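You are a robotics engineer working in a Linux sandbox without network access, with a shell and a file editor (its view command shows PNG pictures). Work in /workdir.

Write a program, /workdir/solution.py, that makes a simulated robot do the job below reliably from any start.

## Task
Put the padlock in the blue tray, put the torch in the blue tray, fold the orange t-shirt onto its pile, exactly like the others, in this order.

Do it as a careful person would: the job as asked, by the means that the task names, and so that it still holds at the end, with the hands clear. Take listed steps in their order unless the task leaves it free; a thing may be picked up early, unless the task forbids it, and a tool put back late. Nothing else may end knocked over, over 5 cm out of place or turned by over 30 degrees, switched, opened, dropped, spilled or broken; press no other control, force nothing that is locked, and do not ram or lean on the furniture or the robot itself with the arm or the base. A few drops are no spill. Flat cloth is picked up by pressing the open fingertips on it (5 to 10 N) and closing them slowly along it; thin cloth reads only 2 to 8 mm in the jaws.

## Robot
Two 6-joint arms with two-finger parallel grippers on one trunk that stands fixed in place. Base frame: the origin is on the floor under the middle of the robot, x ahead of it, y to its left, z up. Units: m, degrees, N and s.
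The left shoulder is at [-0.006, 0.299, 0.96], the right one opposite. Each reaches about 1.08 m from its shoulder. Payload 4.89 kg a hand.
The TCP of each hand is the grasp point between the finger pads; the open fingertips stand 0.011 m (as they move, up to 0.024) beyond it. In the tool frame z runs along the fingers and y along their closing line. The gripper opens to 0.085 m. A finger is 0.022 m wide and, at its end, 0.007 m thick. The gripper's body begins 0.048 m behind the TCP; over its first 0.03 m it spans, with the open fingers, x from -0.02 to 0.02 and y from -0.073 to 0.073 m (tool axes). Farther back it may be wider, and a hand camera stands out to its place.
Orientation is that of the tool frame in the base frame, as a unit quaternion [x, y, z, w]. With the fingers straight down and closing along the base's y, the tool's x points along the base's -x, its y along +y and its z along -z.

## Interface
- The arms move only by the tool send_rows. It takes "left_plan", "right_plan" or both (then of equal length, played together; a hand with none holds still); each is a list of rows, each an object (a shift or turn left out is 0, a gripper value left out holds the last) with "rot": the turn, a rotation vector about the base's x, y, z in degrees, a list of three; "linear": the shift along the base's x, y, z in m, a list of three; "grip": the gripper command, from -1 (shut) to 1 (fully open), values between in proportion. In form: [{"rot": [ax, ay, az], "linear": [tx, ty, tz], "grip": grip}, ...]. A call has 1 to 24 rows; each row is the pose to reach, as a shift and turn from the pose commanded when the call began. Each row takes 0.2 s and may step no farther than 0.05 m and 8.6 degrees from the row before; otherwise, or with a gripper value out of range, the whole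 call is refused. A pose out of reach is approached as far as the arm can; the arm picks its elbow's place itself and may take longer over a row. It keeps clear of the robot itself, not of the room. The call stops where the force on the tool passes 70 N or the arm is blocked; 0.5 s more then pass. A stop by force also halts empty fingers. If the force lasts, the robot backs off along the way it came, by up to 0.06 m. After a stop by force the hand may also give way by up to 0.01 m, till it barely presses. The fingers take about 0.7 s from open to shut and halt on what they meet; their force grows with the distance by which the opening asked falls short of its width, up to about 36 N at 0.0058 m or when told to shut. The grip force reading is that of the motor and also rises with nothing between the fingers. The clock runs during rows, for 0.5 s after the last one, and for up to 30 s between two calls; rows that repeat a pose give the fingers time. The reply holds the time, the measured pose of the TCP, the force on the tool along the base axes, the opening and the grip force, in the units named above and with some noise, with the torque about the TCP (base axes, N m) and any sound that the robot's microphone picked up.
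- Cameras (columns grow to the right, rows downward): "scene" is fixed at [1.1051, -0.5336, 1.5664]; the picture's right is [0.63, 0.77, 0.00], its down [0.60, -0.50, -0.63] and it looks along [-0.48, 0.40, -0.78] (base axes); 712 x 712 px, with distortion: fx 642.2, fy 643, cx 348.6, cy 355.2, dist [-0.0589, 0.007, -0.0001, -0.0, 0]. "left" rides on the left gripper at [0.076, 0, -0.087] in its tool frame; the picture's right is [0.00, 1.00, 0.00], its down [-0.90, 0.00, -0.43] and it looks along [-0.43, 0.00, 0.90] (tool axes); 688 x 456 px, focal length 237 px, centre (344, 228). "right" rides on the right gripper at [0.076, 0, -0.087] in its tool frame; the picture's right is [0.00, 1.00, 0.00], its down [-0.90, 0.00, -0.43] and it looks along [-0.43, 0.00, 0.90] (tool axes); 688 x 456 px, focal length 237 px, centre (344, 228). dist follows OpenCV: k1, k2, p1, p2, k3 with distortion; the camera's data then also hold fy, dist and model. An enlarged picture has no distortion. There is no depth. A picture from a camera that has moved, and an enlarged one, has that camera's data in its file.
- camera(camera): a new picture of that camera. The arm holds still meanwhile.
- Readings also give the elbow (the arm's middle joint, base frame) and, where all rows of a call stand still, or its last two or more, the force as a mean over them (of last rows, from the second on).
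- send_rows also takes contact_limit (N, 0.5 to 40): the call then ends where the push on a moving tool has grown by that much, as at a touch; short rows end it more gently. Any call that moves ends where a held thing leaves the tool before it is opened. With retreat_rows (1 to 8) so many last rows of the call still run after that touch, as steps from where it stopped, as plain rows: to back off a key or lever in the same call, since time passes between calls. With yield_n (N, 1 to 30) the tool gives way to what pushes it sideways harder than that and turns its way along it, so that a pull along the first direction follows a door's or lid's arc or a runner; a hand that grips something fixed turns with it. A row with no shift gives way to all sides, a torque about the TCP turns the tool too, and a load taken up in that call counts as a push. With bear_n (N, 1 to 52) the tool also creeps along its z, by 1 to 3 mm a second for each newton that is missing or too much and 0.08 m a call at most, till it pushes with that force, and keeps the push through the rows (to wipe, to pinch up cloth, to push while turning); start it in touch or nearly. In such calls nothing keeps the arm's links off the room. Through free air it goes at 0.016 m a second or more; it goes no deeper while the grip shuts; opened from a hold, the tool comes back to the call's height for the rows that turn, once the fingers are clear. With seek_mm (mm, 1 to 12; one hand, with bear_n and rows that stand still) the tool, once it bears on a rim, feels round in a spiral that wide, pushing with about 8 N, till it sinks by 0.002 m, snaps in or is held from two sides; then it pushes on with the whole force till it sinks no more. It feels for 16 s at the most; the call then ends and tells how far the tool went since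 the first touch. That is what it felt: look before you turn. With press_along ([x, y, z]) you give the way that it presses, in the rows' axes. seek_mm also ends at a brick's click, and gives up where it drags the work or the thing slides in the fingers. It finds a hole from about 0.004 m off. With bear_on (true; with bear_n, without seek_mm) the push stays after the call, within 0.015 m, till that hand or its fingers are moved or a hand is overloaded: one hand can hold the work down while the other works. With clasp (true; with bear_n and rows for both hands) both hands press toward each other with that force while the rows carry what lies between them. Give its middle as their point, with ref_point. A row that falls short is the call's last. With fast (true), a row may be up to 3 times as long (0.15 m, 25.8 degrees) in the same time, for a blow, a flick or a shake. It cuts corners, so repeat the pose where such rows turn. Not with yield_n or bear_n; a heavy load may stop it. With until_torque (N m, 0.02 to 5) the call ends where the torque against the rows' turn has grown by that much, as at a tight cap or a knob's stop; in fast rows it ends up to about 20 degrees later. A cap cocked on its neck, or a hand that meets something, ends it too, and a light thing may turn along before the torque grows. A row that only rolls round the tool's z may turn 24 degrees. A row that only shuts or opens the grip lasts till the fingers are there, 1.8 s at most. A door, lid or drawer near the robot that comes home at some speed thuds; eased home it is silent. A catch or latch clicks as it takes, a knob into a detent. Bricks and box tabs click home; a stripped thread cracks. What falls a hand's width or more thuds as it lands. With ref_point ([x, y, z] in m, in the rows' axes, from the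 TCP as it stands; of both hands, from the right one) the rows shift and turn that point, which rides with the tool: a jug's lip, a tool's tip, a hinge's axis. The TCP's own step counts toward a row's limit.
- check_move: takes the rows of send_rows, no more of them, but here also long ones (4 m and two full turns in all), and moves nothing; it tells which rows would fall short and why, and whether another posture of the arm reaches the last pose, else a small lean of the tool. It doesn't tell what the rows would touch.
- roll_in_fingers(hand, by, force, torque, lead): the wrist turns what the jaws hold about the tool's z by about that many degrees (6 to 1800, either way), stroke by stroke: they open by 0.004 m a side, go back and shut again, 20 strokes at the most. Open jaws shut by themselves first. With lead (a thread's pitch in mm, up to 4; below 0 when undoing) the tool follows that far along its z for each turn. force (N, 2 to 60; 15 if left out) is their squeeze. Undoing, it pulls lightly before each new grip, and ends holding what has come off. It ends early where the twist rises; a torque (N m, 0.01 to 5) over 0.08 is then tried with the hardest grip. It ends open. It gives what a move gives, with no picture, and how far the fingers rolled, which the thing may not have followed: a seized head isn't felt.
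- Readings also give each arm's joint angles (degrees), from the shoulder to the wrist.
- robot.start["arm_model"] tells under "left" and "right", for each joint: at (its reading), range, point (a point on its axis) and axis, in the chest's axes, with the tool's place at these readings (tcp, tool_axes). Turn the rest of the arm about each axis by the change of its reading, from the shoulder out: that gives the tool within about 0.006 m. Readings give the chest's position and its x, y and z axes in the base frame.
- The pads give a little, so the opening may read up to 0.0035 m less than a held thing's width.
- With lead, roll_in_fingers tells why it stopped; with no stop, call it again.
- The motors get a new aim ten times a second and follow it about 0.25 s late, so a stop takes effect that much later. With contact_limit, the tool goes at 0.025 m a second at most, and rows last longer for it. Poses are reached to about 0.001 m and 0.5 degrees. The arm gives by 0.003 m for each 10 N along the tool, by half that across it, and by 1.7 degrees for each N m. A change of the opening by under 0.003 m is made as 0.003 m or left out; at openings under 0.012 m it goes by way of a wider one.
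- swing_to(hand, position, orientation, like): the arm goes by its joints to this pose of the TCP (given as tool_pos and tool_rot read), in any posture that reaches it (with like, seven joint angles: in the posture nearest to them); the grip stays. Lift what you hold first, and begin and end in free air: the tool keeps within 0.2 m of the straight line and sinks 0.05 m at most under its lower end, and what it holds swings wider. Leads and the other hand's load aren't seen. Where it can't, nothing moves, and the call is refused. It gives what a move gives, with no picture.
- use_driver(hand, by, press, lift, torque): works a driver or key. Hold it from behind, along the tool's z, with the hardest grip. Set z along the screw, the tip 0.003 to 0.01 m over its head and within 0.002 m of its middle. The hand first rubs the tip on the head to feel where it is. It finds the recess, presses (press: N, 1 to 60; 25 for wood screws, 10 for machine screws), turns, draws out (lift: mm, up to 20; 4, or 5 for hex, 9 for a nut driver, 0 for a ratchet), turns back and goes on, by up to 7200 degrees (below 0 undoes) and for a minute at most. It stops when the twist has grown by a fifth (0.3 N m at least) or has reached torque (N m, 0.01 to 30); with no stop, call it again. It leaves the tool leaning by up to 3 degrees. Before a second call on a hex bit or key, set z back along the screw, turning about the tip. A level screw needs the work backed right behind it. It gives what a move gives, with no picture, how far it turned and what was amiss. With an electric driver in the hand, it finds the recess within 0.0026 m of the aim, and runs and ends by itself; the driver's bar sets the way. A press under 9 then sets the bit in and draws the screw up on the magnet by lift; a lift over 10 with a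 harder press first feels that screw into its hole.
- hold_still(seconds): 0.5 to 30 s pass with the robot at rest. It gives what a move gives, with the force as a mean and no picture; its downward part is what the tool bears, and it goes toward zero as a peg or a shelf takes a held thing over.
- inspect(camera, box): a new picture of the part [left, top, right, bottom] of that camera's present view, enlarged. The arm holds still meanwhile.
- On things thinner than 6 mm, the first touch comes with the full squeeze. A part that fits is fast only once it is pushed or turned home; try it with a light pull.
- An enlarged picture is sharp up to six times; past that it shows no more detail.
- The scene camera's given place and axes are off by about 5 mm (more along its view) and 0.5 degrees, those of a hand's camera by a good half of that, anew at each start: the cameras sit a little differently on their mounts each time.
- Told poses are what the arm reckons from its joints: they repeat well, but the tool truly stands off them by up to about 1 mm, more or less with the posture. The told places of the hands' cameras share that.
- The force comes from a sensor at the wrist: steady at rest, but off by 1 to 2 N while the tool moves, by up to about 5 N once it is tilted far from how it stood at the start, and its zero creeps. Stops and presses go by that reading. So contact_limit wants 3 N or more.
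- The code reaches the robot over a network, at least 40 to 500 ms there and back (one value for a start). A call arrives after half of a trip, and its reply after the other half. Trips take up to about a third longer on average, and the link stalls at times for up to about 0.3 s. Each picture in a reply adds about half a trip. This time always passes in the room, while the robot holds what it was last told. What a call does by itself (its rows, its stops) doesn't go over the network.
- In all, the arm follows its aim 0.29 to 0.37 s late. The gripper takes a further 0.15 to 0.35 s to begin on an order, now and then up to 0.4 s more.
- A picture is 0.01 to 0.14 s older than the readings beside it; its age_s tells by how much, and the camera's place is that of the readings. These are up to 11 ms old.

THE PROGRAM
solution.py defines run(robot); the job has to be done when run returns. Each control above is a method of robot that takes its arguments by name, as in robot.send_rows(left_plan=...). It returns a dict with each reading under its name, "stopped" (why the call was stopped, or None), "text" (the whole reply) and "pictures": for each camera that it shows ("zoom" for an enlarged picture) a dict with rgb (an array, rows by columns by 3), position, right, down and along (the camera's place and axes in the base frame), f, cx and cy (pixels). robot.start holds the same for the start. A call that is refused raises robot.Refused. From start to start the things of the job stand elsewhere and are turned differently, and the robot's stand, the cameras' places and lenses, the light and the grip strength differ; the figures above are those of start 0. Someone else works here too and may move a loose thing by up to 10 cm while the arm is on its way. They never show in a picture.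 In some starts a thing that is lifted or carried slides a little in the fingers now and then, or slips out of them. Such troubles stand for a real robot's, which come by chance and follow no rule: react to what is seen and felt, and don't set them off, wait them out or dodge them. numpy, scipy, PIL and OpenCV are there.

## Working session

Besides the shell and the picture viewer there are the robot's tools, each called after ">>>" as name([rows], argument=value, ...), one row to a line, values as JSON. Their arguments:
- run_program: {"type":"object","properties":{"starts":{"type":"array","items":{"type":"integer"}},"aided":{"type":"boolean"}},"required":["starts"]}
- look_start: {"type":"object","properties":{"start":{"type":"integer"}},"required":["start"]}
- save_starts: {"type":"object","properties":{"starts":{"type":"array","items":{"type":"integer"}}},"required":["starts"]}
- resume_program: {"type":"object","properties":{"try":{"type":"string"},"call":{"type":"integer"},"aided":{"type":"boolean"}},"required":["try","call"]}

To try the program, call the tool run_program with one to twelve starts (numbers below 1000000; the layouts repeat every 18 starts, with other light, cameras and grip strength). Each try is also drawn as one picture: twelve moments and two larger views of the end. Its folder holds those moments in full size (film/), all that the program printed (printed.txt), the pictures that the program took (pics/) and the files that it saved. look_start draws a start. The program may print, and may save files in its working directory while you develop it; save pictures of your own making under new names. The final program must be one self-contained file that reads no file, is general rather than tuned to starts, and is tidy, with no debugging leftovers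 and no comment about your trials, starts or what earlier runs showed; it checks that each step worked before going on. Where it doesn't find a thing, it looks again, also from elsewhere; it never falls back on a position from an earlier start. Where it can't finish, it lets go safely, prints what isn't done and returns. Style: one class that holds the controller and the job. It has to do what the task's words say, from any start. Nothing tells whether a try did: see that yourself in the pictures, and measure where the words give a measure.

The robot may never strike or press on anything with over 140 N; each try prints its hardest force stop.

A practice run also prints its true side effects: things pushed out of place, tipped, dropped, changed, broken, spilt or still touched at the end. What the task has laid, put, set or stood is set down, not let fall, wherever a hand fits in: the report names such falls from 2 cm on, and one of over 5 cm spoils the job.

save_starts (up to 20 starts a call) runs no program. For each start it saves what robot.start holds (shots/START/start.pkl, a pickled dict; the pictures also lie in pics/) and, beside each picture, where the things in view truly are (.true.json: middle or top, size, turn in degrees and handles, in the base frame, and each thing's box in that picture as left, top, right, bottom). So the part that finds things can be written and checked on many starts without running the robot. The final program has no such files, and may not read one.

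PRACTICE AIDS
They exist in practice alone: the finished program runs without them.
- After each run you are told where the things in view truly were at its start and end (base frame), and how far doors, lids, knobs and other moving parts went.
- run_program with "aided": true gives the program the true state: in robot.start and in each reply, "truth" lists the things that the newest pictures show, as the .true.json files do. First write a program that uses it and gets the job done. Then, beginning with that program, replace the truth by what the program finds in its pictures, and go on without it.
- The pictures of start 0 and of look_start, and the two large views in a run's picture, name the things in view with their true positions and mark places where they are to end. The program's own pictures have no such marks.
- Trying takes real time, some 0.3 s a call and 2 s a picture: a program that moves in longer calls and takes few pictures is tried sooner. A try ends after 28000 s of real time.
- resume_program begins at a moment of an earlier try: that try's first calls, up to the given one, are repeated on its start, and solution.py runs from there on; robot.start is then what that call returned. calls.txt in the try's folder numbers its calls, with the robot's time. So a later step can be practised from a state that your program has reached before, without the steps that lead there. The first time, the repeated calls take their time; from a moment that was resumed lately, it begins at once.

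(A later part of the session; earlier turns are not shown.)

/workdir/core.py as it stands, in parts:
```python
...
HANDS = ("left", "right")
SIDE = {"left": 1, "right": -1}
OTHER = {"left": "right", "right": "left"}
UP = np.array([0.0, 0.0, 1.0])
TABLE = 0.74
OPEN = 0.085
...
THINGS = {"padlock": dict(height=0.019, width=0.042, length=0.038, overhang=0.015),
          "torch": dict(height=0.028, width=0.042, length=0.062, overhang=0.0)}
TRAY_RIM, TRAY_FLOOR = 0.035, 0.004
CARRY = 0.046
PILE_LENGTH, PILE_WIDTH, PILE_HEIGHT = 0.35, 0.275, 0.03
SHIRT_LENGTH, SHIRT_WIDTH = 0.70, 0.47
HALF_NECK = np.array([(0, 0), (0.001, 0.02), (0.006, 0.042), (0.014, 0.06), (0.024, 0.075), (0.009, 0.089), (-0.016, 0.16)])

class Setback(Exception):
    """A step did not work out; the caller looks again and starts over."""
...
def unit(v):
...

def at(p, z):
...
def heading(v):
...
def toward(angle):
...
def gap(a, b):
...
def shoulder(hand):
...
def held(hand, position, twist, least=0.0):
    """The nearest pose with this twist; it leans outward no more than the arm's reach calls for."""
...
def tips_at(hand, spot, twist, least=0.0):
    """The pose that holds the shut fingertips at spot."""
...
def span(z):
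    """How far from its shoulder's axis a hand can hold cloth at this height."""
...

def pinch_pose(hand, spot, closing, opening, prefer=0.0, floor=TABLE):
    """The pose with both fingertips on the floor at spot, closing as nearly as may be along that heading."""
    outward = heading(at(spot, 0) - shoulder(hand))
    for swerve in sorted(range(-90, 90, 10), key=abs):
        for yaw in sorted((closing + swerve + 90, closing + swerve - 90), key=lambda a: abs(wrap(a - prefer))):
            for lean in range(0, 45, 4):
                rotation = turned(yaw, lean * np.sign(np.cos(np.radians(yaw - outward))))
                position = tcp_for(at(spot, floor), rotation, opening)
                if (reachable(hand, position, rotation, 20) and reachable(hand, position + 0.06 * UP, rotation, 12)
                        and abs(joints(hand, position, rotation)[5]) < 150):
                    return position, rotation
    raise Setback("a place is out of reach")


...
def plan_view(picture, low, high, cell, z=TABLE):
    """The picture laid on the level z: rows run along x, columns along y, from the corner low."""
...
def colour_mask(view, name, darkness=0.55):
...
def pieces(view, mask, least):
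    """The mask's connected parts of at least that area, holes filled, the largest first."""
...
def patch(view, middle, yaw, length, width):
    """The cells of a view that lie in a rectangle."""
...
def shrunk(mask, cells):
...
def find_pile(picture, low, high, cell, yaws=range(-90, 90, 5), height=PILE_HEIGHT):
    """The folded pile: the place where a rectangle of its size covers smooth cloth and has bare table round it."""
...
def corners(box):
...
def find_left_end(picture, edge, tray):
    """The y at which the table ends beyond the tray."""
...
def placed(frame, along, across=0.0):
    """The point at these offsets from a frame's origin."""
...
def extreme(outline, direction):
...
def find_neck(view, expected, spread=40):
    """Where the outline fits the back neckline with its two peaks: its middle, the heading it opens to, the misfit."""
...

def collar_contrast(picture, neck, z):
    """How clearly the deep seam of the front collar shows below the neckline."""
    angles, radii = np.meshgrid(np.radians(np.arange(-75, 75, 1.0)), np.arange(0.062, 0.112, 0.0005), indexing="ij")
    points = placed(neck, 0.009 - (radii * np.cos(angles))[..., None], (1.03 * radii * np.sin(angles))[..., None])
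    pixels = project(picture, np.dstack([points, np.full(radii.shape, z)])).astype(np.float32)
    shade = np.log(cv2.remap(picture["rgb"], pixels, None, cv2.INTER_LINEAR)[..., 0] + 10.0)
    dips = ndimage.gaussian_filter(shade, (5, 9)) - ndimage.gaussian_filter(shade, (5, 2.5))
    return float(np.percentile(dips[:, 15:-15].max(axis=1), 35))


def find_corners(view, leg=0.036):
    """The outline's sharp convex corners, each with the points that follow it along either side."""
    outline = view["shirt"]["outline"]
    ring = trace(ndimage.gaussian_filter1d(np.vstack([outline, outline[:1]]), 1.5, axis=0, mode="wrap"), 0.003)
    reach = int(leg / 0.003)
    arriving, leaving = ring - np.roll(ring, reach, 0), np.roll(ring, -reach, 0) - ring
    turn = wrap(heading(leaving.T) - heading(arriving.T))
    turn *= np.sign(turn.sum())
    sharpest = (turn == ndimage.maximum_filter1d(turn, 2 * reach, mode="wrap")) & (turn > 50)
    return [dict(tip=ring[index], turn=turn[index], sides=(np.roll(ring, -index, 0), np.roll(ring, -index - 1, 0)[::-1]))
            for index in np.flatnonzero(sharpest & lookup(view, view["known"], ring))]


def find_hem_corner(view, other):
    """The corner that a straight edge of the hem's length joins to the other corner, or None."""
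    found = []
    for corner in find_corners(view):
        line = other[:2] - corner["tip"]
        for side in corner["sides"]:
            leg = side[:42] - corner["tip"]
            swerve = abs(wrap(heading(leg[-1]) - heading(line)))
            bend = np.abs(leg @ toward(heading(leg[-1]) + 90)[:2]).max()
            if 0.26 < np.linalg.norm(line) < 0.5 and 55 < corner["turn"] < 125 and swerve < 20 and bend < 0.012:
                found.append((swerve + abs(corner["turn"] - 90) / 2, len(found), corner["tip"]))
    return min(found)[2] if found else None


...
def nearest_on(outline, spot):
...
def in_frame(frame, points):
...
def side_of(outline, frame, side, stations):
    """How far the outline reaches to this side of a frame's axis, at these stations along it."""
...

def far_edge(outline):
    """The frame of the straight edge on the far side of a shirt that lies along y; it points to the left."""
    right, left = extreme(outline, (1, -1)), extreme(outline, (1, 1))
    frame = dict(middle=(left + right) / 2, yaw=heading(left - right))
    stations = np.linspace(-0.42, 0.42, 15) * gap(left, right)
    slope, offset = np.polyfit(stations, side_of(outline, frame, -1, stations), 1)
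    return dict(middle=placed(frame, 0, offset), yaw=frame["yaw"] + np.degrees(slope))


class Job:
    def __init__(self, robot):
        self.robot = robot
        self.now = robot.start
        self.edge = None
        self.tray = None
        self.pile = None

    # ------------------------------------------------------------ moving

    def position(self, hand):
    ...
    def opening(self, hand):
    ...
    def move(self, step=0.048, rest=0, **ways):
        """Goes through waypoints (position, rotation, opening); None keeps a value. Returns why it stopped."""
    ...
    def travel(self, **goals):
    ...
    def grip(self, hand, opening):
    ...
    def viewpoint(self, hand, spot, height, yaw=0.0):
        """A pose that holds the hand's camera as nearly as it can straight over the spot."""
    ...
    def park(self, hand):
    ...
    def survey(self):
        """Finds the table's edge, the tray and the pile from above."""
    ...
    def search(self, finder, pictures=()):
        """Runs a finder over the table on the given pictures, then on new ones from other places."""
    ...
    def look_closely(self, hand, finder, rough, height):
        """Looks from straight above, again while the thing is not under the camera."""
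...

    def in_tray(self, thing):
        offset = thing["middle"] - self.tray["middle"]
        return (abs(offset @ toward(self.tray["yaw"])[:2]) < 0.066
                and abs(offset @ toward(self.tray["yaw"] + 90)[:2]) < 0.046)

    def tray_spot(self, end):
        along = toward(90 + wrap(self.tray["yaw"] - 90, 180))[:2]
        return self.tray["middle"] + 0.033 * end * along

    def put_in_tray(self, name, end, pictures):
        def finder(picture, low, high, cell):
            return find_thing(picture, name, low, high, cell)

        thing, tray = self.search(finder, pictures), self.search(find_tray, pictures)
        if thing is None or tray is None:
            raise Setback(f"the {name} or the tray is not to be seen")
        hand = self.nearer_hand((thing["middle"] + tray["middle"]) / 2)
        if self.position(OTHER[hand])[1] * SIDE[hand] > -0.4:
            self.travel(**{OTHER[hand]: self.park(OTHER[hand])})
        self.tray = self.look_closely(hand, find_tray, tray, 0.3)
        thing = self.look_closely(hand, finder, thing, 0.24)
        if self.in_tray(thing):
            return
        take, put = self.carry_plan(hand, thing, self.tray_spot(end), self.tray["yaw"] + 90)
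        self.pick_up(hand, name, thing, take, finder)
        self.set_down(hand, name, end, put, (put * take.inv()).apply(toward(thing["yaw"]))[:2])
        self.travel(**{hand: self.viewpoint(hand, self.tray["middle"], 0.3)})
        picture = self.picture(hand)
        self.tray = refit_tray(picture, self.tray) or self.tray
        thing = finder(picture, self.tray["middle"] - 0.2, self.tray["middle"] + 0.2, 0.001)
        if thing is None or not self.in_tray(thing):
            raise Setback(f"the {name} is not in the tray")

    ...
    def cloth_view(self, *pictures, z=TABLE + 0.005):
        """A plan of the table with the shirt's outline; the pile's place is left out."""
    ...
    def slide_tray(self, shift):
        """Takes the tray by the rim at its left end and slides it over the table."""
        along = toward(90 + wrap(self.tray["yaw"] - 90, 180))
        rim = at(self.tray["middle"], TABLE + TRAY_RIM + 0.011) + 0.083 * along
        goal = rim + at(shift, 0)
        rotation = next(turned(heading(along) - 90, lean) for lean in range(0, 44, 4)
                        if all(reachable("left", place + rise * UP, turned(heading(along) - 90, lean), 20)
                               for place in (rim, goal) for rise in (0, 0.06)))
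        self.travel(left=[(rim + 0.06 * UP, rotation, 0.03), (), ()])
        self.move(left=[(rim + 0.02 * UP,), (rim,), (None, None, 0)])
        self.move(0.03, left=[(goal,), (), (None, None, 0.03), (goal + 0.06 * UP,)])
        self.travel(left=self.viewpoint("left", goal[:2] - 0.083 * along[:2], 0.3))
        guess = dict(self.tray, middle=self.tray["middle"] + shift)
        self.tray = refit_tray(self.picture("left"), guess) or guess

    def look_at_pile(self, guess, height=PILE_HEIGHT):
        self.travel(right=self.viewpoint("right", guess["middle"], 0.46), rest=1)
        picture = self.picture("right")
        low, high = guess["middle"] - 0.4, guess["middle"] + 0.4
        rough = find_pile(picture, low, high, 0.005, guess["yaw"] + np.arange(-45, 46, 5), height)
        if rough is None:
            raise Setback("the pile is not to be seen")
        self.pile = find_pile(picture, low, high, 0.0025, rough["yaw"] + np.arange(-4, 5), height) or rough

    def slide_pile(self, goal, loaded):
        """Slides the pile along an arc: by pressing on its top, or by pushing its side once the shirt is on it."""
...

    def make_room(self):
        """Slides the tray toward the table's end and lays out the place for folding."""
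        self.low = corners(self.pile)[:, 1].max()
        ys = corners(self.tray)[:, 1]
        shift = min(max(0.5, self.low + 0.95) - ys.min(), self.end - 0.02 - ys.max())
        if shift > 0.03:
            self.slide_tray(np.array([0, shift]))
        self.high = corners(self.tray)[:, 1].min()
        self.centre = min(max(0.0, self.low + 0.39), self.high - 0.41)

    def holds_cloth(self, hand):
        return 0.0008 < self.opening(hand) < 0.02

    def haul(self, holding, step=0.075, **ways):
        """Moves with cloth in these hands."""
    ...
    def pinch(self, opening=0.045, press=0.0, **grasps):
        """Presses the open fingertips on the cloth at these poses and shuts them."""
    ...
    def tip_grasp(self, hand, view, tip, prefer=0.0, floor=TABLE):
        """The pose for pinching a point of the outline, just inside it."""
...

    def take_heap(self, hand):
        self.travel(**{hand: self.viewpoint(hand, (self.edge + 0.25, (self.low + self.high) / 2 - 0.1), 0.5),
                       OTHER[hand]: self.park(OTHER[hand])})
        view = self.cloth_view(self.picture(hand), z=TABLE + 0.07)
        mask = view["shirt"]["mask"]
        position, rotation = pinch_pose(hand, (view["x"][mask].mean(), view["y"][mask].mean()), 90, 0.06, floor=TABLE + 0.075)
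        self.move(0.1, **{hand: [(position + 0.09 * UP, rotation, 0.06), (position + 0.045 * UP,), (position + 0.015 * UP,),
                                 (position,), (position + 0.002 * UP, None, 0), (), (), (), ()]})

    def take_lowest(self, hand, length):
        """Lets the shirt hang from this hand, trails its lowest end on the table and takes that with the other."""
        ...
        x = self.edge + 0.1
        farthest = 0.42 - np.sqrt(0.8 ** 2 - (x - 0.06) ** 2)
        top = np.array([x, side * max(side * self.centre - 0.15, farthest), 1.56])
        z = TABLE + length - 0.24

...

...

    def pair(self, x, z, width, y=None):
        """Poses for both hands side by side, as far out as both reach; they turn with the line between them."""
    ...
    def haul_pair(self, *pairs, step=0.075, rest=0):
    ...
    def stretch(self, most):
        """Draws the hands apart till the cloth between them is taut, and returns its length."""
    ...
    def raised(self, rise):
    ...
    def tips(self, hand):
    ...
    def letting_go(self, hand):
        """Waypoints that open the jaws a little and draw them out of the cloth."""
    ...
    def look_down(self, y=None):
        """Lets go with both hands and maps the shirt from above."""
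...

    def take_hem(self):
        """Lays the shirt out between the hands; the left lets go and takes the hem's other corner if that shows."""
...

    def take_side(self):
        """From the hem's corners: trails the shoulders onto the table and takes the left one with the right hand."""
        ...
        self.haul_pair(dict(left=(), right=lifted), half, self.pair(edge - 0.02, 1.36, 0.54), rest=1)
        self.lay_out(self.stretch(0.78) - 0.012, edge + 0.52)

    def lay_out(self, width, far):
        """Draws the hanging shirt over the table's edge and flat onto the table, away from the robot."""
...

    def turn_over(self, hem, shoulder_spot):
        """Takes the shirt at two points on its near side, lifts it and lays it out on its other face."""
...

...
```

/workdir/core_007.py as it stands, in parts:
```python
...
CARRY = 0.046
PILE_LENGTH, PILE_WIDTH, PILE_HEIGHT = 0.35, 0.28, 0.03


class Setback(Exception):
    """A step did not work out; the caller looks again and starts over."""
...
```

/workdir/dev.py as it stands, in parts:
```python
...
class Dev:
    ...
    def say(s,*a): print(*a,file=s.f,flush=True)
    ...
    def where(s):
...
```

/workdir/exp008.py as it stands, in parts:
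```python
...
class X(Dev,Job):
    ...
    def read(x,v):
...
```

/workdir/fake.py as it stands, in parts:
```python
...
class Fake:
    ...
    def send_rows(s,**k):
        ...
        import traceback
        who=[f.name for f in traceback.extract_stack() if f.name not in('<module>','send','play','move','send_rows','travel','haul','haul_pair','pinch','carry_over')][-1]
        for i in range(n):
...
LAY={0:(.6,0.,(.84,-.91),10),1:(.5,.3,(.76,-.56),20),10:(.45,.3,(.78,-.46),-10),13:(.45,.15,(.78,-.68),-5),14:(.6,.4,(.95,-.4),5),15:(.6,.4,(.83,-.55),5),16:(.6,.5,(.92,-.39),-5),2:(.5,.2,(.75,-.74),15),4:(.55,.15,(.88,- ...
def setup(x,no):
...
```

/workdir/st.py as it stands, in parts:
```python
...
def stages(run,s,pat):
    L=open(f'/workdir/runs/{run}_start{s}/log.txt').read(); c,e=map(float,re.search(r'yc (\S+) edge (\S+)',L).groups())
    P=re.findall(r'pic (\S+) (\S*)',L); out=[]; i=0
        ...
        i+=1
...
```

```bash
cd /workdir && cp core.py core_011.py && python3 - <<'E'
import re
s=open('core.py').read()
def sub(a,b,cnt=1):
    global s
    assert s.count(a)>=1,a
    s=s.replace(a,b,cnt)
def cut(start,end):
    """remove from start up to (not incl.) end"""
    global s
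    i=s.index(start); j=s.index(end,i) if end else len(s); s=s[:i]+s[j:]
sub('''PILE_LENGTH, PILE_WIDTH, PILE_HEIGHT = 0.35, 0.275, 0.03
SHIRT_LENGTH, SHIRT_WIDTH = 0.70, 0.47
''','''PILE_LENGTH, PILE_WIDTH, PILE_HEIGHT = 0.35, 0.28, 0.03
SHIRT_LENGTH, NECK_DEPTH = 0.70, 0.025
COLLAR_SHOWS = 0.013
''')
cut('def collar_contrast','def find_corners')
sub('def find_corners','''def on_shirt(neck, down, across=0.0):
    """The point of the shirt that lies this far down from the neck's peaks and across from its middle."""
    return placed(neck, NECK_DEPTH - down, across)


def find_collar(picture, guess, reach, z):
    """The neck's frame near a guess, by the dark seam of the front collar, with that seam's contrast."""
    cell, size = 0.0015, 80
    view = plan_view(picture, guess["middle"] - reach - size * cell, guess["middle"] + reach + size * cell, cell, z)
    shade = np.log(view["rgb"][..., 0] + np.float32(10))
    dips = np.clip(cv2.GaussianBlur(shade, (0, 0), 3.5) - cv2.GaussianBlur(shade, (0, 0), 0.8), -0.035, 0.035)
    angles = np.radians(np.linspace(-72, 72, 120))[:, None]
    seam = placed(dict(guess, middle=0), 0.02 - 0.103 * np.cos(angles), 0.087 * np.sin(angles))
    stencil = np.zeros((2 * size + 1, 2 * size + 1), np.float32)
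    np.add.at(stencil, tuple(np.rint(seam / cell).astype(int).T + size), 1 / len(seam))
    score = cv2.matchTemplate(dips * shrunk(colour_mask(view, "cloth"), 4), stencil, cv2.TM_CCORR)
    index = np.unravel_index(np.argmax(score), score.shape)
    return dict(middle=view["low"] + (np.array(index) + size) * cell, yaw=guess["yaw"], contrast=float(score[index]))


def covers(view, neck, top, bottom, width):
    """Whether the shirt fills this stretch down from its neck, as far as that can be seen."""
    body = patch(view, on_shirt(neck, (top + bottom) / 2), neck["yaw"], bottom - top, width) & view["known"]
    return body.any() and view["shirt"]["mask"][body].mean() > 0.98


def find_flat_shirt(view):
    """The neck's frame if the whole body lies spread out with the collar to the right, else None."""
    neck, mask = find_neck(view, -90), view["shirt"]["mask"]
    points = np.column_stack([view["x"][mask], view["y"][mask]])
    for _ in range(2):
        lower = np.abs(in_frame(neck, points)[:, 0] + 0.48) < 0.14
        if not lower.any():
            return None
        neck["yaw"] = heading(neck["middle"] - points[lower].mean(axis=0))
    return neck if neck["misfit"] < 0.006 and covers(view, neck, 0.07, 0.66, 0.41) else None


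def find_corners''')
sub('0.26 < np.linalg.norm(line)','0.22 < np.linalg.norm(line)')
cut('def far_edge','class Job')
sub('class Job','''def lower_end(outline, neck, stations):
    """How far down from the neck's peaks the outline ends, at these stations across the shirt."""
    return NECK_DEPTH + side_of(outline, dict(neck, yaw=neck["yaw"] + 90), 1, stations)


class Job''')
sub('''def pinch_pose''','''def farthest(hand, y, z):
    """The greatest x at which a hand can hold cloth at this y and height."""
    return shoulder(hand)[0] + np.sqrt(max(0, span(z) ** 2 - (y - shoulder(hand)[1]) ** 2))


def pinch_pose''')
sub('''        farthest = 0.42 - np.sqrt(0.8 ** 2 - (x - 0.06) ** 2)
        top = np.array([x, side * max(side * self.centre - 0.15, farthest), 1.56])''','''        limit = 0.42 - np.sqrt(0.8 ** 2 - (x - 0.06) ** 2)
        top = np.array([x, side * max(side * self.centre - 0.15, limit), 1.56])''')
# tray checks
cut('    def in_tray','    def tray_spot')
sub('    def tray_spot','''    def beyond_tray(self, name, thing):
        """How far a thing stands out over the tray's inside, along the tray and across it."""
        size = THINGS[name]
        footprint = dict(middle=placed(thing, size["overhang"]), yaw=thing["yaw"],
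                         length=size["length"] + 2 * size["overhang"] - 0.01, width=size["width"] - 0.012)
        points = in_frame(self.tray, corners(footprint))
        return (points - np.clip(points, -TRAY_INSIDE / 2, TRAY_INSIDE / 2)).sum(axis=0) / 2

    def nudge(self, hand, thing, excess):
        """Sweeps a thing that leans on the tray's rim into the tray with the fingertips."""
        outward = unit(placed(self.tray, *excess) - self.tray["middle"])
        rim = placed(self.tray, *np.where(excess == 0, in_frame(self.tray, placed(thing, 0.01)), np.sign(excess) * TRAY_INSIDE / 2))
        poses = [pinch_pose(hand, rim + out * outward, heading(outward) + 90, 0.025, floor=TABLE + TRAY_RIM + 0.002)
                 for out in (0.055, -0.008)]
        self.travel(**{hand: (poses[0][0] + 0.05 * UP, poses[0][1], 0.025)})
        self.move(**{hand: poses[0]}, contact_limit=6)
        self.move(**{hand: poses[1]}, contact_limit=8)
        self.move(**{hand: (self.position(hand) + 0.08 * UP,)})

    def tray_spot''')
sub('TRAY_RIM, TRAY_FLOOR = 0.035, 0.004','TRAY_RIM, TRAY_FLOOR, TRAY_INSIDE = 0.035, 0.004, np.array([0.16, 0.12])')
sub('''        if self.in_tray(thing):
            return
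''','''        excess = self.beyond_tray(name, thing)
        if np.abs(excess).max() < 0.002:
            return
        if np.all(np.abs(in_frame(self.tray, thing["middle"])) < TRAY_INSIDE / 2 + 0.01):
            self.nudge(hand, thing, excess)
            raise Setback(f"the {name} leaned on the tray's rim")
''')
sub('if thing is None or not self.in_tray(thing):','if thing is None or np.abs(self.beyond_tray(name, thing)).max() > 0.002:')
cut('        self.move(left=[(rim + 0.02 * UP,), (rim,), (None, None, 0)])','    def look_at_pile')
sub('    def look_at_pile','''        self.move(left=(rim + 0.025 * UP,))
        if not self.move(left=(rim,), contact_limit=8):
            self.grip("left", 0)
            if 0.001 < self.opening("left") < 0.012:
                self.move(0.03, left=[(goal,), ()])
                self.tray = dict(self.tray, middle=self.tray["middle"] + shift)
        self.move(0.03, left=[(None, None, 0.03), (), (self.position("left") + 0.06 * UP,)])

    def move_tray(self, goal):
        for _ in range(4):
            self.tray = self.look_closely("left", find_tray, self.tray, 0.3)
            if gap(self.tray["middle"], goal) < 0.02:
                return
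            self.slide_tray(goal - self.tray["middle"])
        raise Setback("the tray does not slide")

    def look_at_pile''')
sub('low, high = guess["middle"] - 0.4, guess["middle"] + 0.4','low, high = guess["middle"] - 0.34, guess["middle"] + 0.34')
cut('    def make_room','    def holds_cloth')
sub('    def holds_cloth','''    def move_pile(self, goal, loaded=False):
        """Slides the pile in stages, with a look after each, till it is near the goal."""
        for _ in range(6):
            offset, turn = goal["middle"] - self.pile["middle"], goal["yaw"] - self.pile["yaw"]
            if np.linalg.norm(offset) < (0.024 if loaded else 0.018):
                break
            share = 0.6 if loaded and np.linalg.norm(offset) > 0.15 else 1
            stage = dict(middle=self.pile["middle"] + share * offset, yaw=self.pile["yaw"] + share * turn)
            self.look_at_pile(self.slide_pile(stage, loaded), PILE_HEIGHT + 0.008 * loaded)

    def make_room(self):
        """Slides the tray and the pile apart as far as the spread shirt needs."""
        self.look_at_pile(self.pile)
        self.homes = self.homes or dict(tray=self.tray, pile=self.pile)
        ys = corners(self.tray)[:, 1]
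        shift = min(max(0.5, corners(self.homes["pile"])[:, 1].max() + 0.95) - ys.min(), self.end - 0.02 - ys.max())
        if shift > 0.03:
            self.move_tray(self.tray["middle"] + (0, shift))
        self.high = corners(self.tray)[:, 1].min()
        lack = 0.9 - self.high + corners(self.homes["pile"])[:, 1].max()
        self.move_pile(dict(self.homes["pile"], middle=self.homes["pile"]["middle"] - (0, lack + 0.02 if lack > 0.02 else 0)))
        self.low = corners(self.pile)[:, 1].max()
        self.centre = min(max(0.08 * (self.edge > 0.57), self.low + 0.44), self.high - 0.41)

    def holds_cloth''')
sub('        self.pile = None\n','        self.pile = None\n        self.homes = None\n        self.end = self.low = self.high = self.centre = None\n')
cut('    def take_heap','    def take_lowest')
sub('    def take_lowest','''    def take_hold(self):
        """Takes the shirt by the top of its heap, or else by an edge; returns the hand and how long it will hang."""
        self.travel(right=self.viewpoint("right", (self.edge + 0.25, (self.low + self.high) / 2 - 0.1), 0.5), left=self.park("left"))
        view = self.cloth_view(self.picture("right"), z=TABLE + 0.07)
        mask = view["shirt"]["mask"]
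        middle = (view["x"][mask].mean(), view["y"][mask].mean())
        if view["shirt"]["area"] < 0.08 and gap(middle, shoulder("right")) < 1.0:
            position, rotation = pinch_pose("right", middle, 90, 0.06, floor=TABLE + 0.075)
            self.move(0.1, right=[(position + 0.09 * UP, rotation, 0.06), (position + 0.045 * UP,), (position + 0.015 * UP,),
                                  (position,), (position + 0.002 * UP, None, 0), (), (), (), ()])
            if self.holds_cloth("right"):
                return "right", 0.52
        view = self.look_down()
        outline = view["shirt"]["outline"]
        for hand in ("right", "left"):
            near = (outline[:, 0] > self.edge + 0.03) & (np.linalg.norm(outline - shoulder(hand)[:2], axis=1) < 0.98)
            if near.any():
                self.travel(**{OTHER[hand]: self.park(OTHER[hand])})
                self.pinch(**{hand: self.tip_grasp(hand, view, extreme(outline[near], (-1, -SIDE[hand])))})
                return hand, 0.7
        raise Setback("the shirt is out of reach")

    def take_lowest''')
cut('    def take_hem','    def take_side')
sub('    def take_side','''    def take_next(self, hand):
        """Lays the shirt out between the hands; this one lets go, looks, and takes the neck or the hem's free corner."""
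        edge, side = self.edge, SIDE[hand]
        self.haul_pair(self.raised(0.05), self.pair(edge + 0.03, 1.3, 0.62), rest=1)
        width = self.stretch(0.84) - 0.02
        far = self.pair(edge + 0.5, 0.85, width)["left"][0][0]
        self.haul_pair(self.pair(edge - 0.02, 1.2, width), self.pair(far, 0.81 + 2 * max(0, edge + 0.48 - far), width))
        here, twist = self.position(hand), self.twist(hand)
        self.travel(**{hand: [held(hand, at(here - (0, 0.02 * side, 0), 0.8), twist), (None, None, OPEN),
                              held(hand, at(here, 1.0), twist),
                              self.viewpoint(hand, (edge + 0.19, self.centre - 0.03 * side), 0.5)]}, rest=1)
        view = self.cloth_view(self.picture(hand))
        neck, corner = find_neck(view, 135 * side, 35), find_hem_corner(view, self.tips(OTHER[hand]))
        if neck["misfit"] < 0.004:
            found, corner = "neck", nearest_on(view["shirt"]["outline"], on_shirt(neck, 0.016, 0.092 * side))
        elif corner is not None:
            found = "hem"
        else:
            return None
        self.pinch(**{hand: self.tip_grasp(hand, view, corner, -20 * side)})
        return found

    def take_hem(self, hand):
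        """From two opposite ends of the shirt to its hem's two corners; this hand is the first to let go."""
        for _ in range(5):
            found = self.take_next(hand)
            if found == "hem":
                return
            if found is None:
                hand = OTHER[hand]
                self.take_lowest(hand, 0.76)
        raise Setback("the hem did not show")

    def take_side''')
sub('self.lay_out(self.stretch(0.78) - 0.012, edge + 0.52)','self.lay_out(self.stretch(0.78) - 0.012, edge + 0.49)')
cut('    def turn_over',None)
s+='''    def turn_over(self, view, neck):
        """Takes the flat shirt at both ends of its near side, lifts it and lays it out on its other face."""
        outline = view["shirt"]["outline"]
        hem = on_shirt(neck, lower_end(outline, neck, [-0.17])[0] - 0.018, side_of(outline, neck, -1, [-0.6])[0] + 0.022)
        top = on_shirt(neck, 0.075, -0.2)
        across = heading(hem - top) - 90
        self.pinch(left=pinch_pose("left", hem, across, 0.045, 90), right=pinch_pose("right", top, across, 0.045, -90))
        width = gap(hem, top)
        self.haul_pair(self.raised(0.06), self.pair(self.edge + 0.14, 1.1, width), self.pair(self.edge, 1.3, width))
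        self.lay_out(width, self.edge + 0.48)

    def spread(self):
        """Gets the shirt to lie flat and face up, its collar to the right; returns the view and the neck's frame."""
        hand, length = self.take_hold()
        self.take_lowest(hand, length)
        self.take_lowest(OTHER[hand], 0.72)
        self.take_hem(OTHER[hand])
        self.take_side()
        for _ in range(3):
            view = self.look_down()
            neck = find_flat_shirt(view)
            if neck is None:
                break
            if find_collar(view["pictures"]["right"], neck, 0.025, TABLE + 0.005)["contrast"] > COLLAR_SHOWS:
                return view, neck
            self.turn_over(view, neck)
        raise Setback("the shirt does not lie flat")

    def guide(self, frames, offsets, twists, leans, step=0.06, rest=0):
        """Leads both hands' fingertips along, each at its offset from these frames, at the frames' heights."""
        self.haul(HANDS, step, rest=rest, **{
            hand: [tips_at(hand, at(placed(frame, offsets[hand]), frame["z"]), frame["yaw"] + twists[hand], leans[hand])
                   for frame in frames] for hand in HANDS})

    def fold_in_half(self, view, neck):
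        """Lifts the shirt across its middle and lays it down to the left, so that the collar's half is on top."""
        outline, end = view["shirt"]["outline"], min(0.0, self.high - 0.41)
        limits = {hand: min(farthest(hand, end - 0.03, 1.13), farthest(hand, end + 0.36, TABLE + 0.02)) for hand in HANDS}
        far = max(HANDS, key=limits.get)
        near, sides = OTHER[far], [side_of(outline, neck, side, [-0.345])[0] - 0.022 * side for side in (-1, 1)]
        downs = lower_end(outline, neck, [-0.16, 0.16]) / 2 + self.HALF
        line = [on_shirt(neck, np.interp(across, (-0.16, 0.16), downs), across) for across in np.linspace(*sides, 60)]
        spots = {near: line[0], far: [spot for spot in line if gap(spot, shoulder(far)) < 1.035
                                      and gap(spot, line[0]) < limits[far] - self.edge][-1]}
        width, yaw = gap(*spots.values()), heading(spots[far] - spots[near])
        if width < 0.3:
            raise Setback("the shirt's far side is out of reach")
        grasps = {hand: pinch_pose(hand, spot, yaw + 90, 0.045, yaw) for hand, spot in spots.items()}
        self.travel(**{hand: held(hand, position + (0, 0.04 * SIDE[hand], 0.12), yaw, 10) for hand, (position, _) in grasps.items()})
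        self.pinch(**grasps)
        x = min(self.edge + 0.06, limits[far] - width)
        start, hanging = spots[near], np.array([x, end - 0.03])
        frames = [dict(middle=start + (hanging - start) * share, yaw=yaw * (1 - share), z=TABLE + height)
                  for share, height in ((0, 0.06), (0.4, 0.25), (1, 0.4))]
        holds = ({near: 0, far: width + 0.003}, dict.fromkeys(HANDS, 0), {near: self.LEAN, far: 0})
        self.guide(frames, *holds, rest=2)
        self.guide([dict(middle=np.array([x, end + shift]), yaw=0, z=TABLE + height)
                    for shift, height in ((-0.02, 0.365), (0.2, 0.155), (0.325, 0.045), (0.36, 0.016))], *holds, 0.05, 1)
        return dict(middle=np.array([x - sides[0], end + NECK_DEPTH]), yaw=-90.0)

    def measure_half(self, neck):
        """The halved shirt's neck frame, and how far down from the neck its fold lies."""
        y = neck["middle"][1] + 0.14
        self.travel(**{hand: self.letting_go(hand) if self.opening(hand) < 0.03 else [()] for hand in HANDS})
        self.travel(left=self.park("left"), right=self.viewpoint("right", (neck["middle"][0], y), 0.48), rest=1)
        picture = self.picture("right")
        view = self.cloth_view(picture, z=TABLE + 0.008)
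        outline, stations = view["shirt"]["outline"], np.linspace(-0.17, 0.11, 8)
        ends = lower_end(outline, neck, stations)
        if not np.isfinite(ends).all():
            raise Setback("the halved shirt is not where it was laid")
        neck = dict(neck, yaw=neck["yaw"] + np.degrees(np.polyfit(stations, ends, 1)[0]))
        neck = find_collar(picture, neck, 0.07, TABLE + 0.008)
        length = np.median(lower_end(outline, neck, stations))
        self.note_half(view, neck, length)
        if neck["contrast"] < COLLAR_SHOWS or abs(length - 0.355) > 0.03 or not covers(view, neck, 0.07, 0.31, 0.34):
            raise Setback("the shirt's halves do not lie evenly")
        return neck, length, outline

    def working_place(self, limit):
        """The nearest place for the pile, all of it right of y = limit, where both hands can lay the shirt on it."""
        middles = np.stack(np.meshgrid(self.edge + np.arange(0.17, 0.42, 0.01), np.arange(-0.65, -0.1, 0.01)), -1).reshape(-1, 2)
        needs = (("left", -0.16, -0.14, 0.985), ("right", 0.13, -0.14, 1.0), ("right", 0.13, 0.27, 1.02))
        options = []
        for yaw in np.arange(-50.0, 25.0, 2.5):
            spread = corners(dict(self.pile, middle=0, yaw=yaw)).max(axis=0)
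            faults = [self.edge - middles[:, 0] + spread[0], middles[:, 1] + spread[1] - limit]
            faults += [np.linalg.norm(placed(dict(middle=middles, yaw=yaw), along, across) - shoulder(hand)[:2], axis=1) - reach
                       for hand, along, across, reach in needs]
            costs = (30 * np.maximum(faults, 0).sum(axis=0) + np.linalg.norm(middles - self.pile["middle"], axis=1)
                     + 0.004 * abs(yaw - self.pile["yaw"]))
            options.append((costs.min(), yaw, middles[np.argmin(costs)]))
        _, yaw, middle = min(options)
        return dict(middle=middle, yaw=yaw)

    def take_fold_line(self, neck, length, outline):
        """Pinches both ends of the near side's fold line; returns each hand's place along the finished fold."""
        downs = {"right": max(0.055, 2 * length - SHIRT_LENGTH + 0.03), "left": lower_end(outline, neck, [-self.LINE])[0] - 0.018}
        self.pinch(**{hand: pinch_pose(hand, on_shirt(neck, down, -self.LINE), neck["yaw"] + 90, 0.045, neck["yaw"], TABLE + 0.001)
                      for hand, down in downs.items()})
        return {hand: length / 2 - down + 0.003 - 0.002 * SIDE[hand] for hand, down in downs.items()}

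    def lay_on_pile(self, start, offsets):
        """Lifts the shirt by its fold line and lays it on the pile to and fro, so that both sides end underneath."""
        pile, top, half = self.pile, TABLE + PILE_HEIGHT, PILE_WIDTH / 2
        holds = (offsets, dict.fromkeys(HANDS, 0), dict.fromkeys(HANDS, 0))
        above = placed(pile, 0, -0.06)
        self.guide([dict(middle=start["middle"] + (above - start["middle"]) * way, z=top + height,
                         yaw=start["yaw"] + (pile["yaw"] - start["yaw"]) * turn)
                    for way, turn, height in ((0, 0, 0.03), (0.05, 0.03, 0.25), (0.2, 0.2, 0.45), (0.45, 0.45, 0.53),
                                              (0.75, 0.72, 0.53), (1, 1, 0.53))], *holds, rest=3)
        self.note_hang()
        self.guide([dict(middle=placed(pile, 0, across), yaw=pile["yaw"], z=top + height)
                    for across, height in self.ZLAY], *holds, 0.04, 1)

    HALF, LEAN, LINE = 0.01, 24, 0.152
    ZLAY = ((0.12, 0.33), (0.27, 0.22), (0.21, 0.25), (0.15, 0.265), (0.11, 0.25), (-0.115, 0.035), (-0.14, 0.02))

    def note_half(self, *a): pass

    def note_hang(self): pass

    def fold_onto_pile(self):
        neck, length, outline = self.measure_half(self.fold_in_half(*self.spread()))
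        self.look_at_pile(self.pile)
        self.move_pile(self.working_place(outline[:, 1].min() - 0.04))
        offsets = self.take_fold_line(neck, length, outline)
        self.lay_on_pile(dict(neck, middle=on_shirt(neck, length / 2, -self.LINE)), offsets)
        self.travel(**{hand: self.letting_go(hand) for hand in HANDS})
        self.travel(left=self.park("left"))
        self.look_at_pile(self.pile, PILE_HEIGHT + 0.008)

    def put_down(self):
        """Lays down on the clear part of the table whatever cloth the hands still hold."""
        holding = [hand for hand in HANDS if self.holds_cloth(hand)]
        for hand in HANDS:
            if hand not in holding[-1:]:
                self.travel(**{hand: self.letting_go(hand) + [self.park(hand)]})
        for hand in holding[-1:]:
            y, twist = min(0.12, self.high - 0.22), self.twist(hand)
            self.move(0.075, **{hand: [held(hand, place, twist) for place in (
                self.position(hand) + 0.06 * UP, np.array([self.edge + 0.12, y, 1.48]), np.array([self.edge + 0.3, y, 0.82]))]})
            self.travel(**{hand: self.letting_go(hand) + [self.park(hand)]})

    def put_back(self, loaded):
        """Returns the pile and the tray to where they stood."""
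        self.travel(left=self.park("left"))
        self.move_pile(self.homes["pile"], loaded)
        self.travel(right=self.park("right"))
        self.move_tray(self.homes["tray"]["middle"])
'''
open('core.py','w').write(s)
E
cat > solution.py <<'E'
import sys; sys.path.insert(0,'/workdir')
from dev import *
class X(Dev,Job):
    def rigid(x):
        pics=x.survey(); x.pile=find_pile(pics['right'],(0.4,-1.25),(1.25,0.2),0.005); left=pics['left']; pics=list(pics.values())
        for name,end in (('padlock',1),('torch',-1)):
            for k in range(6):
                try: x.put_in_tray(name,end,pics if k==0 else ()); break
                except Setback as e: x.say('SETBACK',e)
        x.end=find_left_end(left,x.edge,x.tray)
    def note_half(x,v,n,l): x.say('HALF',n,l,covers(v,n,.07,.31,.34))
    def note_hang(x): x.picture('scene')
    def send(x,**k):
        if time.time()-x.t0>3300: raise TimeoutError
        return super().send(**k)
    def cloth(x):
        for k in range(3):
            x.make_room(); x.say('yc',x.centre,'edge',x.edge,x.low,x.high)
            try: x.fold_onto_pile(); break
            except Setback as e: x.say('SETBACK',e); print(e); x.picture('scene'); x.put_down()
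        x.say('LAID',x.pile); x.picture('scene')
        x.travel(right=x.viewpoint('right',x.pile['middle'],.33),rest=1); x.picture('right')
        x.put_back(True); x.travel(left=x.park('left'))
def run(robot):
    x=X(robot); x.rigid()
    try: x.cloth()
    except Setback as e: x.say('SETBACK',e); print(e); x.picture('scene')
    except TimeoutError: print('timeout')
    except Exception: x.say(traceback.format_exc()); print(traceback.format_exc())
E
cat > t4.py <<'E'
from fin import *
from st import stages
def job(run,s):
    x=Job.__new__(Job); L=open(f'/workdir/runs/{run}_start{s}/log.txt').read()
    m=re.search(r'yc (\S+) edge (\S+) (\S+) (\S+)',L); x.centre,x.edge,x.low,x.high=map(float,m.groups())
    x.pile=find_pile(lp(f'/workdir/runs/{run}_start{s}/pics/003_right.png'),(0.4,-1.25),(1.25,0.2),0.005)
    return x,L
import re
if __name__=='__main__':
  for s in (1,2,3,4,5,8,9,10,12,13,14,16):
    x,L=job('008',s)
    for n,w,fs in stages('008',s,'take_hem')[2][:1]:
        v=x.cloth_view(lp(fs[0])); k=find_neck(v,135,35); print(s,'neck %.4f'%k['misfit'],k['yaw'],(on_shirt(k,.016,.092)-k['middle']).round(2),end=' | ')
    for n,w,fs in stages('008',s,'look_down')[2][:2]:
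        v=x.cloth_view(*map(lp,fs)); k=find_flat_shirt(v); print(n[:3],k and (round(k['yaw']),lower_end(v['shirt']['outline'],k,[-.16,.16]).round(3),[side_of(v['shirt']['outline'],k,sd,[-.345]).round(3) for sd in(-1,1)],round(find_collar(lp(fs[1]),k,.025,.745)['contrast'],4)),end=' ')
    print()
E
python3 t4.py
```

```text
1 neck 0.0053 108.0 [-0.09 -0.02] | 096 None 103 None 
2 neck 0.0043 128.0 [-0.08 -0.05] | 092 None 099 None 
3 neck 0.0051 99.0 [-0.09 -0.01] | 097 (-96, array([0.669, 0.674]), [array([-0.228]), array([0.232])], 0.0059) 104 None 
4 neck 0.0053 145.0 [-0.06 -0.07] | 097 (-95, array([0.68 , 0.665]), [array([-0.24]), array([0.231])], 0.0264) 105 None 
5 neck 0.0056 153.0 [-0.05 -0.08] | 091 (-99, array([0.673, 0.675]), [array([-0.239]), array([0.244])], 0.0249) 
8 neck 0.0018 135.0 [-0.07 -0.06] | 097 None 105 None 
9 neck 0.0057 159.0 [-0.04 -0.08] | 
10 neck 0.0054 157.0 [-0.04 -0.08] | 120 (-93, array([0.666, 0.65 ]), [array([-0.247]), array([0.234])], 0.026) 128 None 
12 neck 0.0041 124.0 [-0.08 -0.04] | 097 None 105 None 
13 neck 0.0056 157.0 [-0.04 -0.08] | 090 (-91, array([0.679, 0.666]), [array([-0.25]), array([0.232])], 0.0306) 097 None 
14 neck 0.0017 140.0 [-0.07 -0.06] | 
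16 neck 0.0038 134.0 [-0.07 -0.06] | 
```

```bash
cd /workdir && sed -i 's/SHIRT_LENGTH, NECK_DEPTH = 0.70, 0.025/SHIRT_LENGTH, NECK_DEPTH = 0.68, 0.025/; s/covers(view, neck, 0.07, 0.66, 0.41)/covers(view, neck, 0.07, 0.63, 0.41)/; s/if neck\["misfit"\] < 0.004:/if neck["misfit"] < 0.0046:/; s/abs(length - 0.355) > 0.03/abs(length - 0.35) > 0.035/' core.py && python3 t4.py | grep -E '^(1|2) ' 
python3 - <<'E'
s=open('/workdir/fake.py').read()
s=s.replace("LAY={","LAY={3:(.45,.25,(.76,-.61),-10),5:(.45,.25,(.78,-.52),-5),7:(.5,.2,(.79,-.74),15),")
s=s.replace("'pinch','carry_over'","'pinch','guide'").replace("c<0.02","c<0.03")
open('/workdir/fake.py','w').write(s)
E
cat > dry.py <<'E'
import sys; sys.path.insert(0,'/workdir')
import os,time; os.chdir('/tmp')
from fake import *
import core, solution, dev, traceback
HALF=[(0,.025),(.042,.019),(.076,0),(.089,.016),(.208,.058),(.358,.168),(.285,.303),(.235,.283),(.235,.675)]
SH=np.array(HALF+[(-u,v) for u,v in HALF[:0:-1]])
def render(x,poly,lim=None):
    low=np.array((x.edge-.1,x.low-.3)); X,Y=np.meshgrid(np.arange(low[0],x.edge+.7,.0025),np.arange(low[1],x.high+.2,.0025),indexing='ij')
    m=cv2.fillPoly(np.zeros(X.shape,np.uint8),[np.rint((np.array(poly)-low)/.0025)[:,::-1].astype(np.int32)],1)>0
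    v=dict(low=low,cell=.0025,x=X,y=Y,seen=X>x.edge); m&=v['seen']
    if lim: m&=lim(X,Y)
    v['known']=shrunk(v['seen'],4); v['shirt']=pieces(v,m,.004)[0]; return v
G={}
def collar(p,g,r,z):
    G['n']+=1; return dict(g,contrast=.005 if G['n']==1 and 'T' in MODE else .03)
core.find_collar=collar
class Y(solution.X):
    def picture(s,c): return None
    def say(s,*a):
        if VERB and a and not str(a[0]).startswith(('[',' ')): print(*a)
    def look_closely(s,h,f,r,z): s.travel(**{h:s.viewpoint(h,r['middle'],z)}); return r
    def look_at_pile(s,g,h=0): s.travel(right=s.viewpoint('right',g['middle'],.46),rest=1); s.pile=dict(s.pile,**g)
    def working_place(s,l):
        s.wp=super().working_place(l); return s.wp
    def lay_on_pile(s,*a): s.at=s.pile; super().lay_on_pile(*a)
    def fold_in_half(s,*a): s.g=super().fold_in_half(*a); s.w=gap(s.tips('left'),s.tips('right')); return s.g
    def cloth_view(s,*a,**k):
        st=[f.name for f in traceback.extract_stack()]; e,c=s.edge,s.centre
        if 'take_hold' in st: m=np.array([e+.3,s.low+.3]); return render(s,m+[(.1,.1),(.1,-.1),(-.1,-.1),(-.1,.1)])
        if 'take_lowest' in st:
            h=[h for h in HANDS if s.opening(h)<.02][0]; p=s.position(h)[:2]; t=np.array([e+.08,p[1]-.38*SIDE[h]]); return render(s,[t,p+(.05,0),p-(.05,0)])
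        if 'take_hem' in st: r=s.tips('right')[:2]; return render(s,[r,r+.43*toward(145)[:2],r+(0,.72)])
        if 'take_side' in st: y=s.position('left')[1]; return render(s,[(e+.07,y+.02),(e+.07,y-.4),(e+.4,y-.4),(e+.4,y)])
        ts=lambda ax,y:np.column_stack([ax+SH[:,0],y+SH[:,1]])
        if 'measure_half' in st: ax,y=s.g['middle']; return render(s,ts(ax,y-.025),lambda X,Y:Y<y+.325)
        return render(s,ts(s.last-.215,c-.35),lambda X,Y:X<s.last+.02)
    def look_down(s,*a):
        s.last,s.lasty=((s.tips('left')+s.tips('right'))/2)[:2]; return super().look_down(*a)
    def stretch(s,m): return super().stretch({.84:.76,.52:.44,.78:.63}[m])
VERB=len(sys.argv)>2; MODE=sys.argv[1]
for no in (sorted(LAY) if not VERB else [int(sys.argv[2])]):
    G['n']=0
    f=Fake(); x=Y(f); x.no=no; setup(x,no); t=f.t; t0=time.process_time(); x.wp=x.at=x.g=x.pile; x.w=0
    try: x.make_room(); x.fold_onto_pile(); x.put_back(True)
    except Setback as e: print('SB',e,[q.name for q in traceback.extract_tb(e.__traceback__)][1:])
    W={}
    for w in f.warn:
        k=(w[0],w[1])
        if k not in W or (w[1]=='clear' and w[2]<W[k][0]): W[k]=w[2:]
    r=lambda q:(*q['middle'].round(2).tolist(),round(q['yaw']))
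    print(no,'e%.2f c%.2f'%(x.edge,x.centre),'t',round(f.t-t),'w%.2f ax%.2f'%(x.w,x.g['middle'][0]-x.edge),r(x.wp),r(x.at),str(W).replace('np.float64',''))
E
python3 dry.py T
```

```text
1 neck 0.0053 108.0 [-0.09 -0.02] | 096 (-83, array([0.66 , 0.623]), [array([-0.221]), array([0.209])], 0.0135) 103 None 
2 neck 0.0043 128.0 [-0.08 -0.05] | 092 (-104, array([0.634, 0.637]), [array([-0.246]), array([0.241])], 0.0289) 099 None 
0 e0.60 c-0.26 t 202 w0.35 ax0.20 (0.79, -0.51, -50) (0.79, -0.51, -46) {('take_lowest', 'clear'): ((0.021), [0.94, 0.0, 1.22], [0.73, -0.02, 1.0]), ('fold_in_half', 'clear'): ((0.008), [0.62, -0.26, 0.81], [0.97, -0.26, 0.81])}
1 e0.50 c0.00 t 190 w0.43 ax0.27 (0.68, -0.31, 0) (0.68, -0.31, 0) {('fold_in_half', 'clear'): ((0.008), [0.98, 0.36, 0.78], [0.55, 0.35, 0.78]), ('measure_half', 'clear'): ((-0.026), [0.98, 0.36, 0.88], [0.55, 0.34, 0.88])}
2 e0.50 c-0.06 t 192 w0.42 ax0.25 (0.68, -0.31, 0) (0.68, -0.31, 0) {('measure_half', 'clear'): ((-0.021), [0.95, 0.31, 0.88], [0.52, 0.29, 0.88])}
3 e0.45 c-0.01 t 191 w0.43 ax0.27 (0.66, -0.36, -10) (0.66, -0.36, -10) {('fold_in_half', 'clear'): ((0.009), [0.94, 0.32, 0.81], [0.5, 0.31, 0.81]), ('measure_half', 'clear'): ((-0.04), [0.94, 0.36, 0.88], [0.5, 0.34, 0.88]), ('lay_on_pile', 'clear'): ((0.029), [0.49, -0.38, 1.31], [0.77, -0.44, 1.32])}
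4 e0.55 c-0.11 t 201 w0.34 ax0.25 (0.76, -0.34, -18) (0.76, -0.34, -18) {('fold_in_half', 'clear'): ((0.026), [0.94, -0.11, 0.81], [0.61, -0.11, 0.81]), ('measure_half', 'clear'): ((0.029), [0.93, 0.25, 0.88], [0.57, 0.24, 0.88])}
5 e0.45 c-0.01 t 191 w0.43 ax0.27 (0.64, -0.35, -5) (0.64, -0.35, -5) {('fold_in_half', 'clear'): ((0.009), [0.94, 0.32, 0.81], [0.5, 0.31, 0.81]), ('measure_half', 'clear'): ((-0.04), [0.94, 0.36, 0.88], [0.5, 0.34, 0.88])}
6 e0.55 c-0.11 t 192 w0.34 ax0.25 (0.76, -0.34, -18) (0.76, -0.34, -18) {('fold_in_half', 'clear'): ((0.026), [0.94, -0.11, 0.81], [0.61, -0.11, 0.81]), ('measure_half', 'clear'): ((0.029), [0.93, 0.25, 0.88], [0.57, 0.24, 0.88])}
7 e0.50 c-0.06 t 192 w0.42 ax0.25 (0.68, -0.31, 0) (0.68, -0.31, 0) {('measure_half', 'clear'): ((-0.021), [0.95, 0.31, 0.88], [0.52, 0.29, 0.88])}
8 e0.45 c-0.11 t 192 w0.43 ax0.26 (0.64, -0.35, -5) (0.64, -0.35, -5) {('measure_half', 'clear'): ((-0.02), [0.93, 0.25, 0.88], [0.48, 0.24, 0.88])}
9 e0.55 c0.07 t 189 w0.42 ax0.23 (0.73, -0.28, 0) (0.73, -0.28, 0) {('fold_in_half', 'clear'): ((0.01), [0.98, 0.36, 0.78], [0.56, 0.35, 0.78]), ('measure_half', 'clear'): ((-0.021), [0.98, 0.36, 0.88], [0.55, 0.34, 0.88])}
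10 e0.45 c0.00 t 190 w0.43 ax0.27 (0.66, -0.36, -10) (0.66, -0.36, -10) {('fold_in_half', 'clear'): ((0.008), [0.94, 0.32, 0.81], [0.5, 0.32, 0.81]), ('measure_half', 'clear'): ((-0.065), [0.94, 0.36, 0.88], [0.5, 0.34, 0.88]), ('lay_on_pile', 'clear'): ((0.029), [0.49, -0.38, 1.31], [0.77, -0.44, 1.32])}
12 e0.45 c0.11 t 180 w0.43 ax0.27 (0.64, -0.31, 5) (0.64, -0.31, 5) {('fold_in_half', 'clear'): ((0.005), [0.94, 0.33, 0.81], [0.5, 0.32, 0.81]), ('measure_half', 'clear'): ((-0.044), [0.94, 0.36, 0.88], [0.5, 0.34, 0.88])}
13 e0.45 c-0.11 t 194 w0.43 ax0.26 (0.64, -0.35, -5) (0.64, -0.35, -5) {('measure_half', 'clear'): ((-0.02), [0.93, 0.25, 0.88], [0.48, 0.24, 0.88])}
14 e0.60 c0.08 t 189 w0.37 ax0.23 (0.78, -0.25, 0) (0.78, -0.25, 0) {('take_hold', 'right'): ([0.9, -0.07, 0.92], [15.0, 73.0, 7.0, 83.0, 91.0, 15.0]), ('fold_in_half', 'clear'): ((0.029), [0.98, 0.36, 0.78], [0.61, 0.35, 0.78]), ('measure_half', 'clear'): ((0.015), [0.98, 0.36, 0.88], [0.6, 0.34, 0.88]), ('lay_on_pile', 'clear'): ((0.015), [0.62, -0.13, 1.12], [0.9, -0.13, 1.12])}
15 e0.60 c0.08 t 179 w0.37 ax0.23 (0.78, -0.25, 0) (0.78, -0.25, 0) {('take_hold', 'right'): ([0.9, -0.1, 0.92], [13.0, 74.0, 3.0, 77.0, 90.0, 13.0]), ('fold_in_half', 'clear'): ((0.029), [0.98, 0.36, 0.78], [0.61, 0.35, 0.78]), ('measure_half', 'clear'): ((0.015), [0.98, 0.36, 0.88], [0.6, 0.34, 0.88]), ('lay_on_pile', 'clear'): ((0.015), [0.62, -0.13, 1.12], [0.9, -0.13, 1.12])}
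16 e0.60 c0.20 t 177 w0.38 ax0.21 (0.81, -0.25, -5) (0.81, -0.25, -5) {('fold_in_half', 'clear'): ((0.023), [0.98, 0.36, 0.78], [0.6, 0.35, 0.78]), ('measure_half', 'clear'): ((0.004), [0.98, 0.36, 0.88], [0.59, 0.34, 0.88]), ('lay_on_pile', 'clear'): ((0.009), [0.67, -0.11, 1.05], [0.94, -0.13, 1.05])}
17 e0.55 c0.17 t 190 w0.43 ax0.22 (0.76, -0.24, 5) (0.76, -0.24, 5) {('take_hold', 'right'): ([0.85, 0.03, 0.92], [22.0, 73.0, 6.0, 83.0, 91.0, 22.0]), ('fold_in_half', 'clear'): ((0.008), [0.98, 0.36, 0.78], [0.55, 0.35, 0.78]), ('measure_half', 'clear'): ((-0.027), [0.98, 0.36, 0.88], [0.54, 0.34, 0.88]), ('lay_on_pile', 'clear'): ((0.006), [0.59, -0.13, 1.12], [0.87, -0.11, 1.12])}
```

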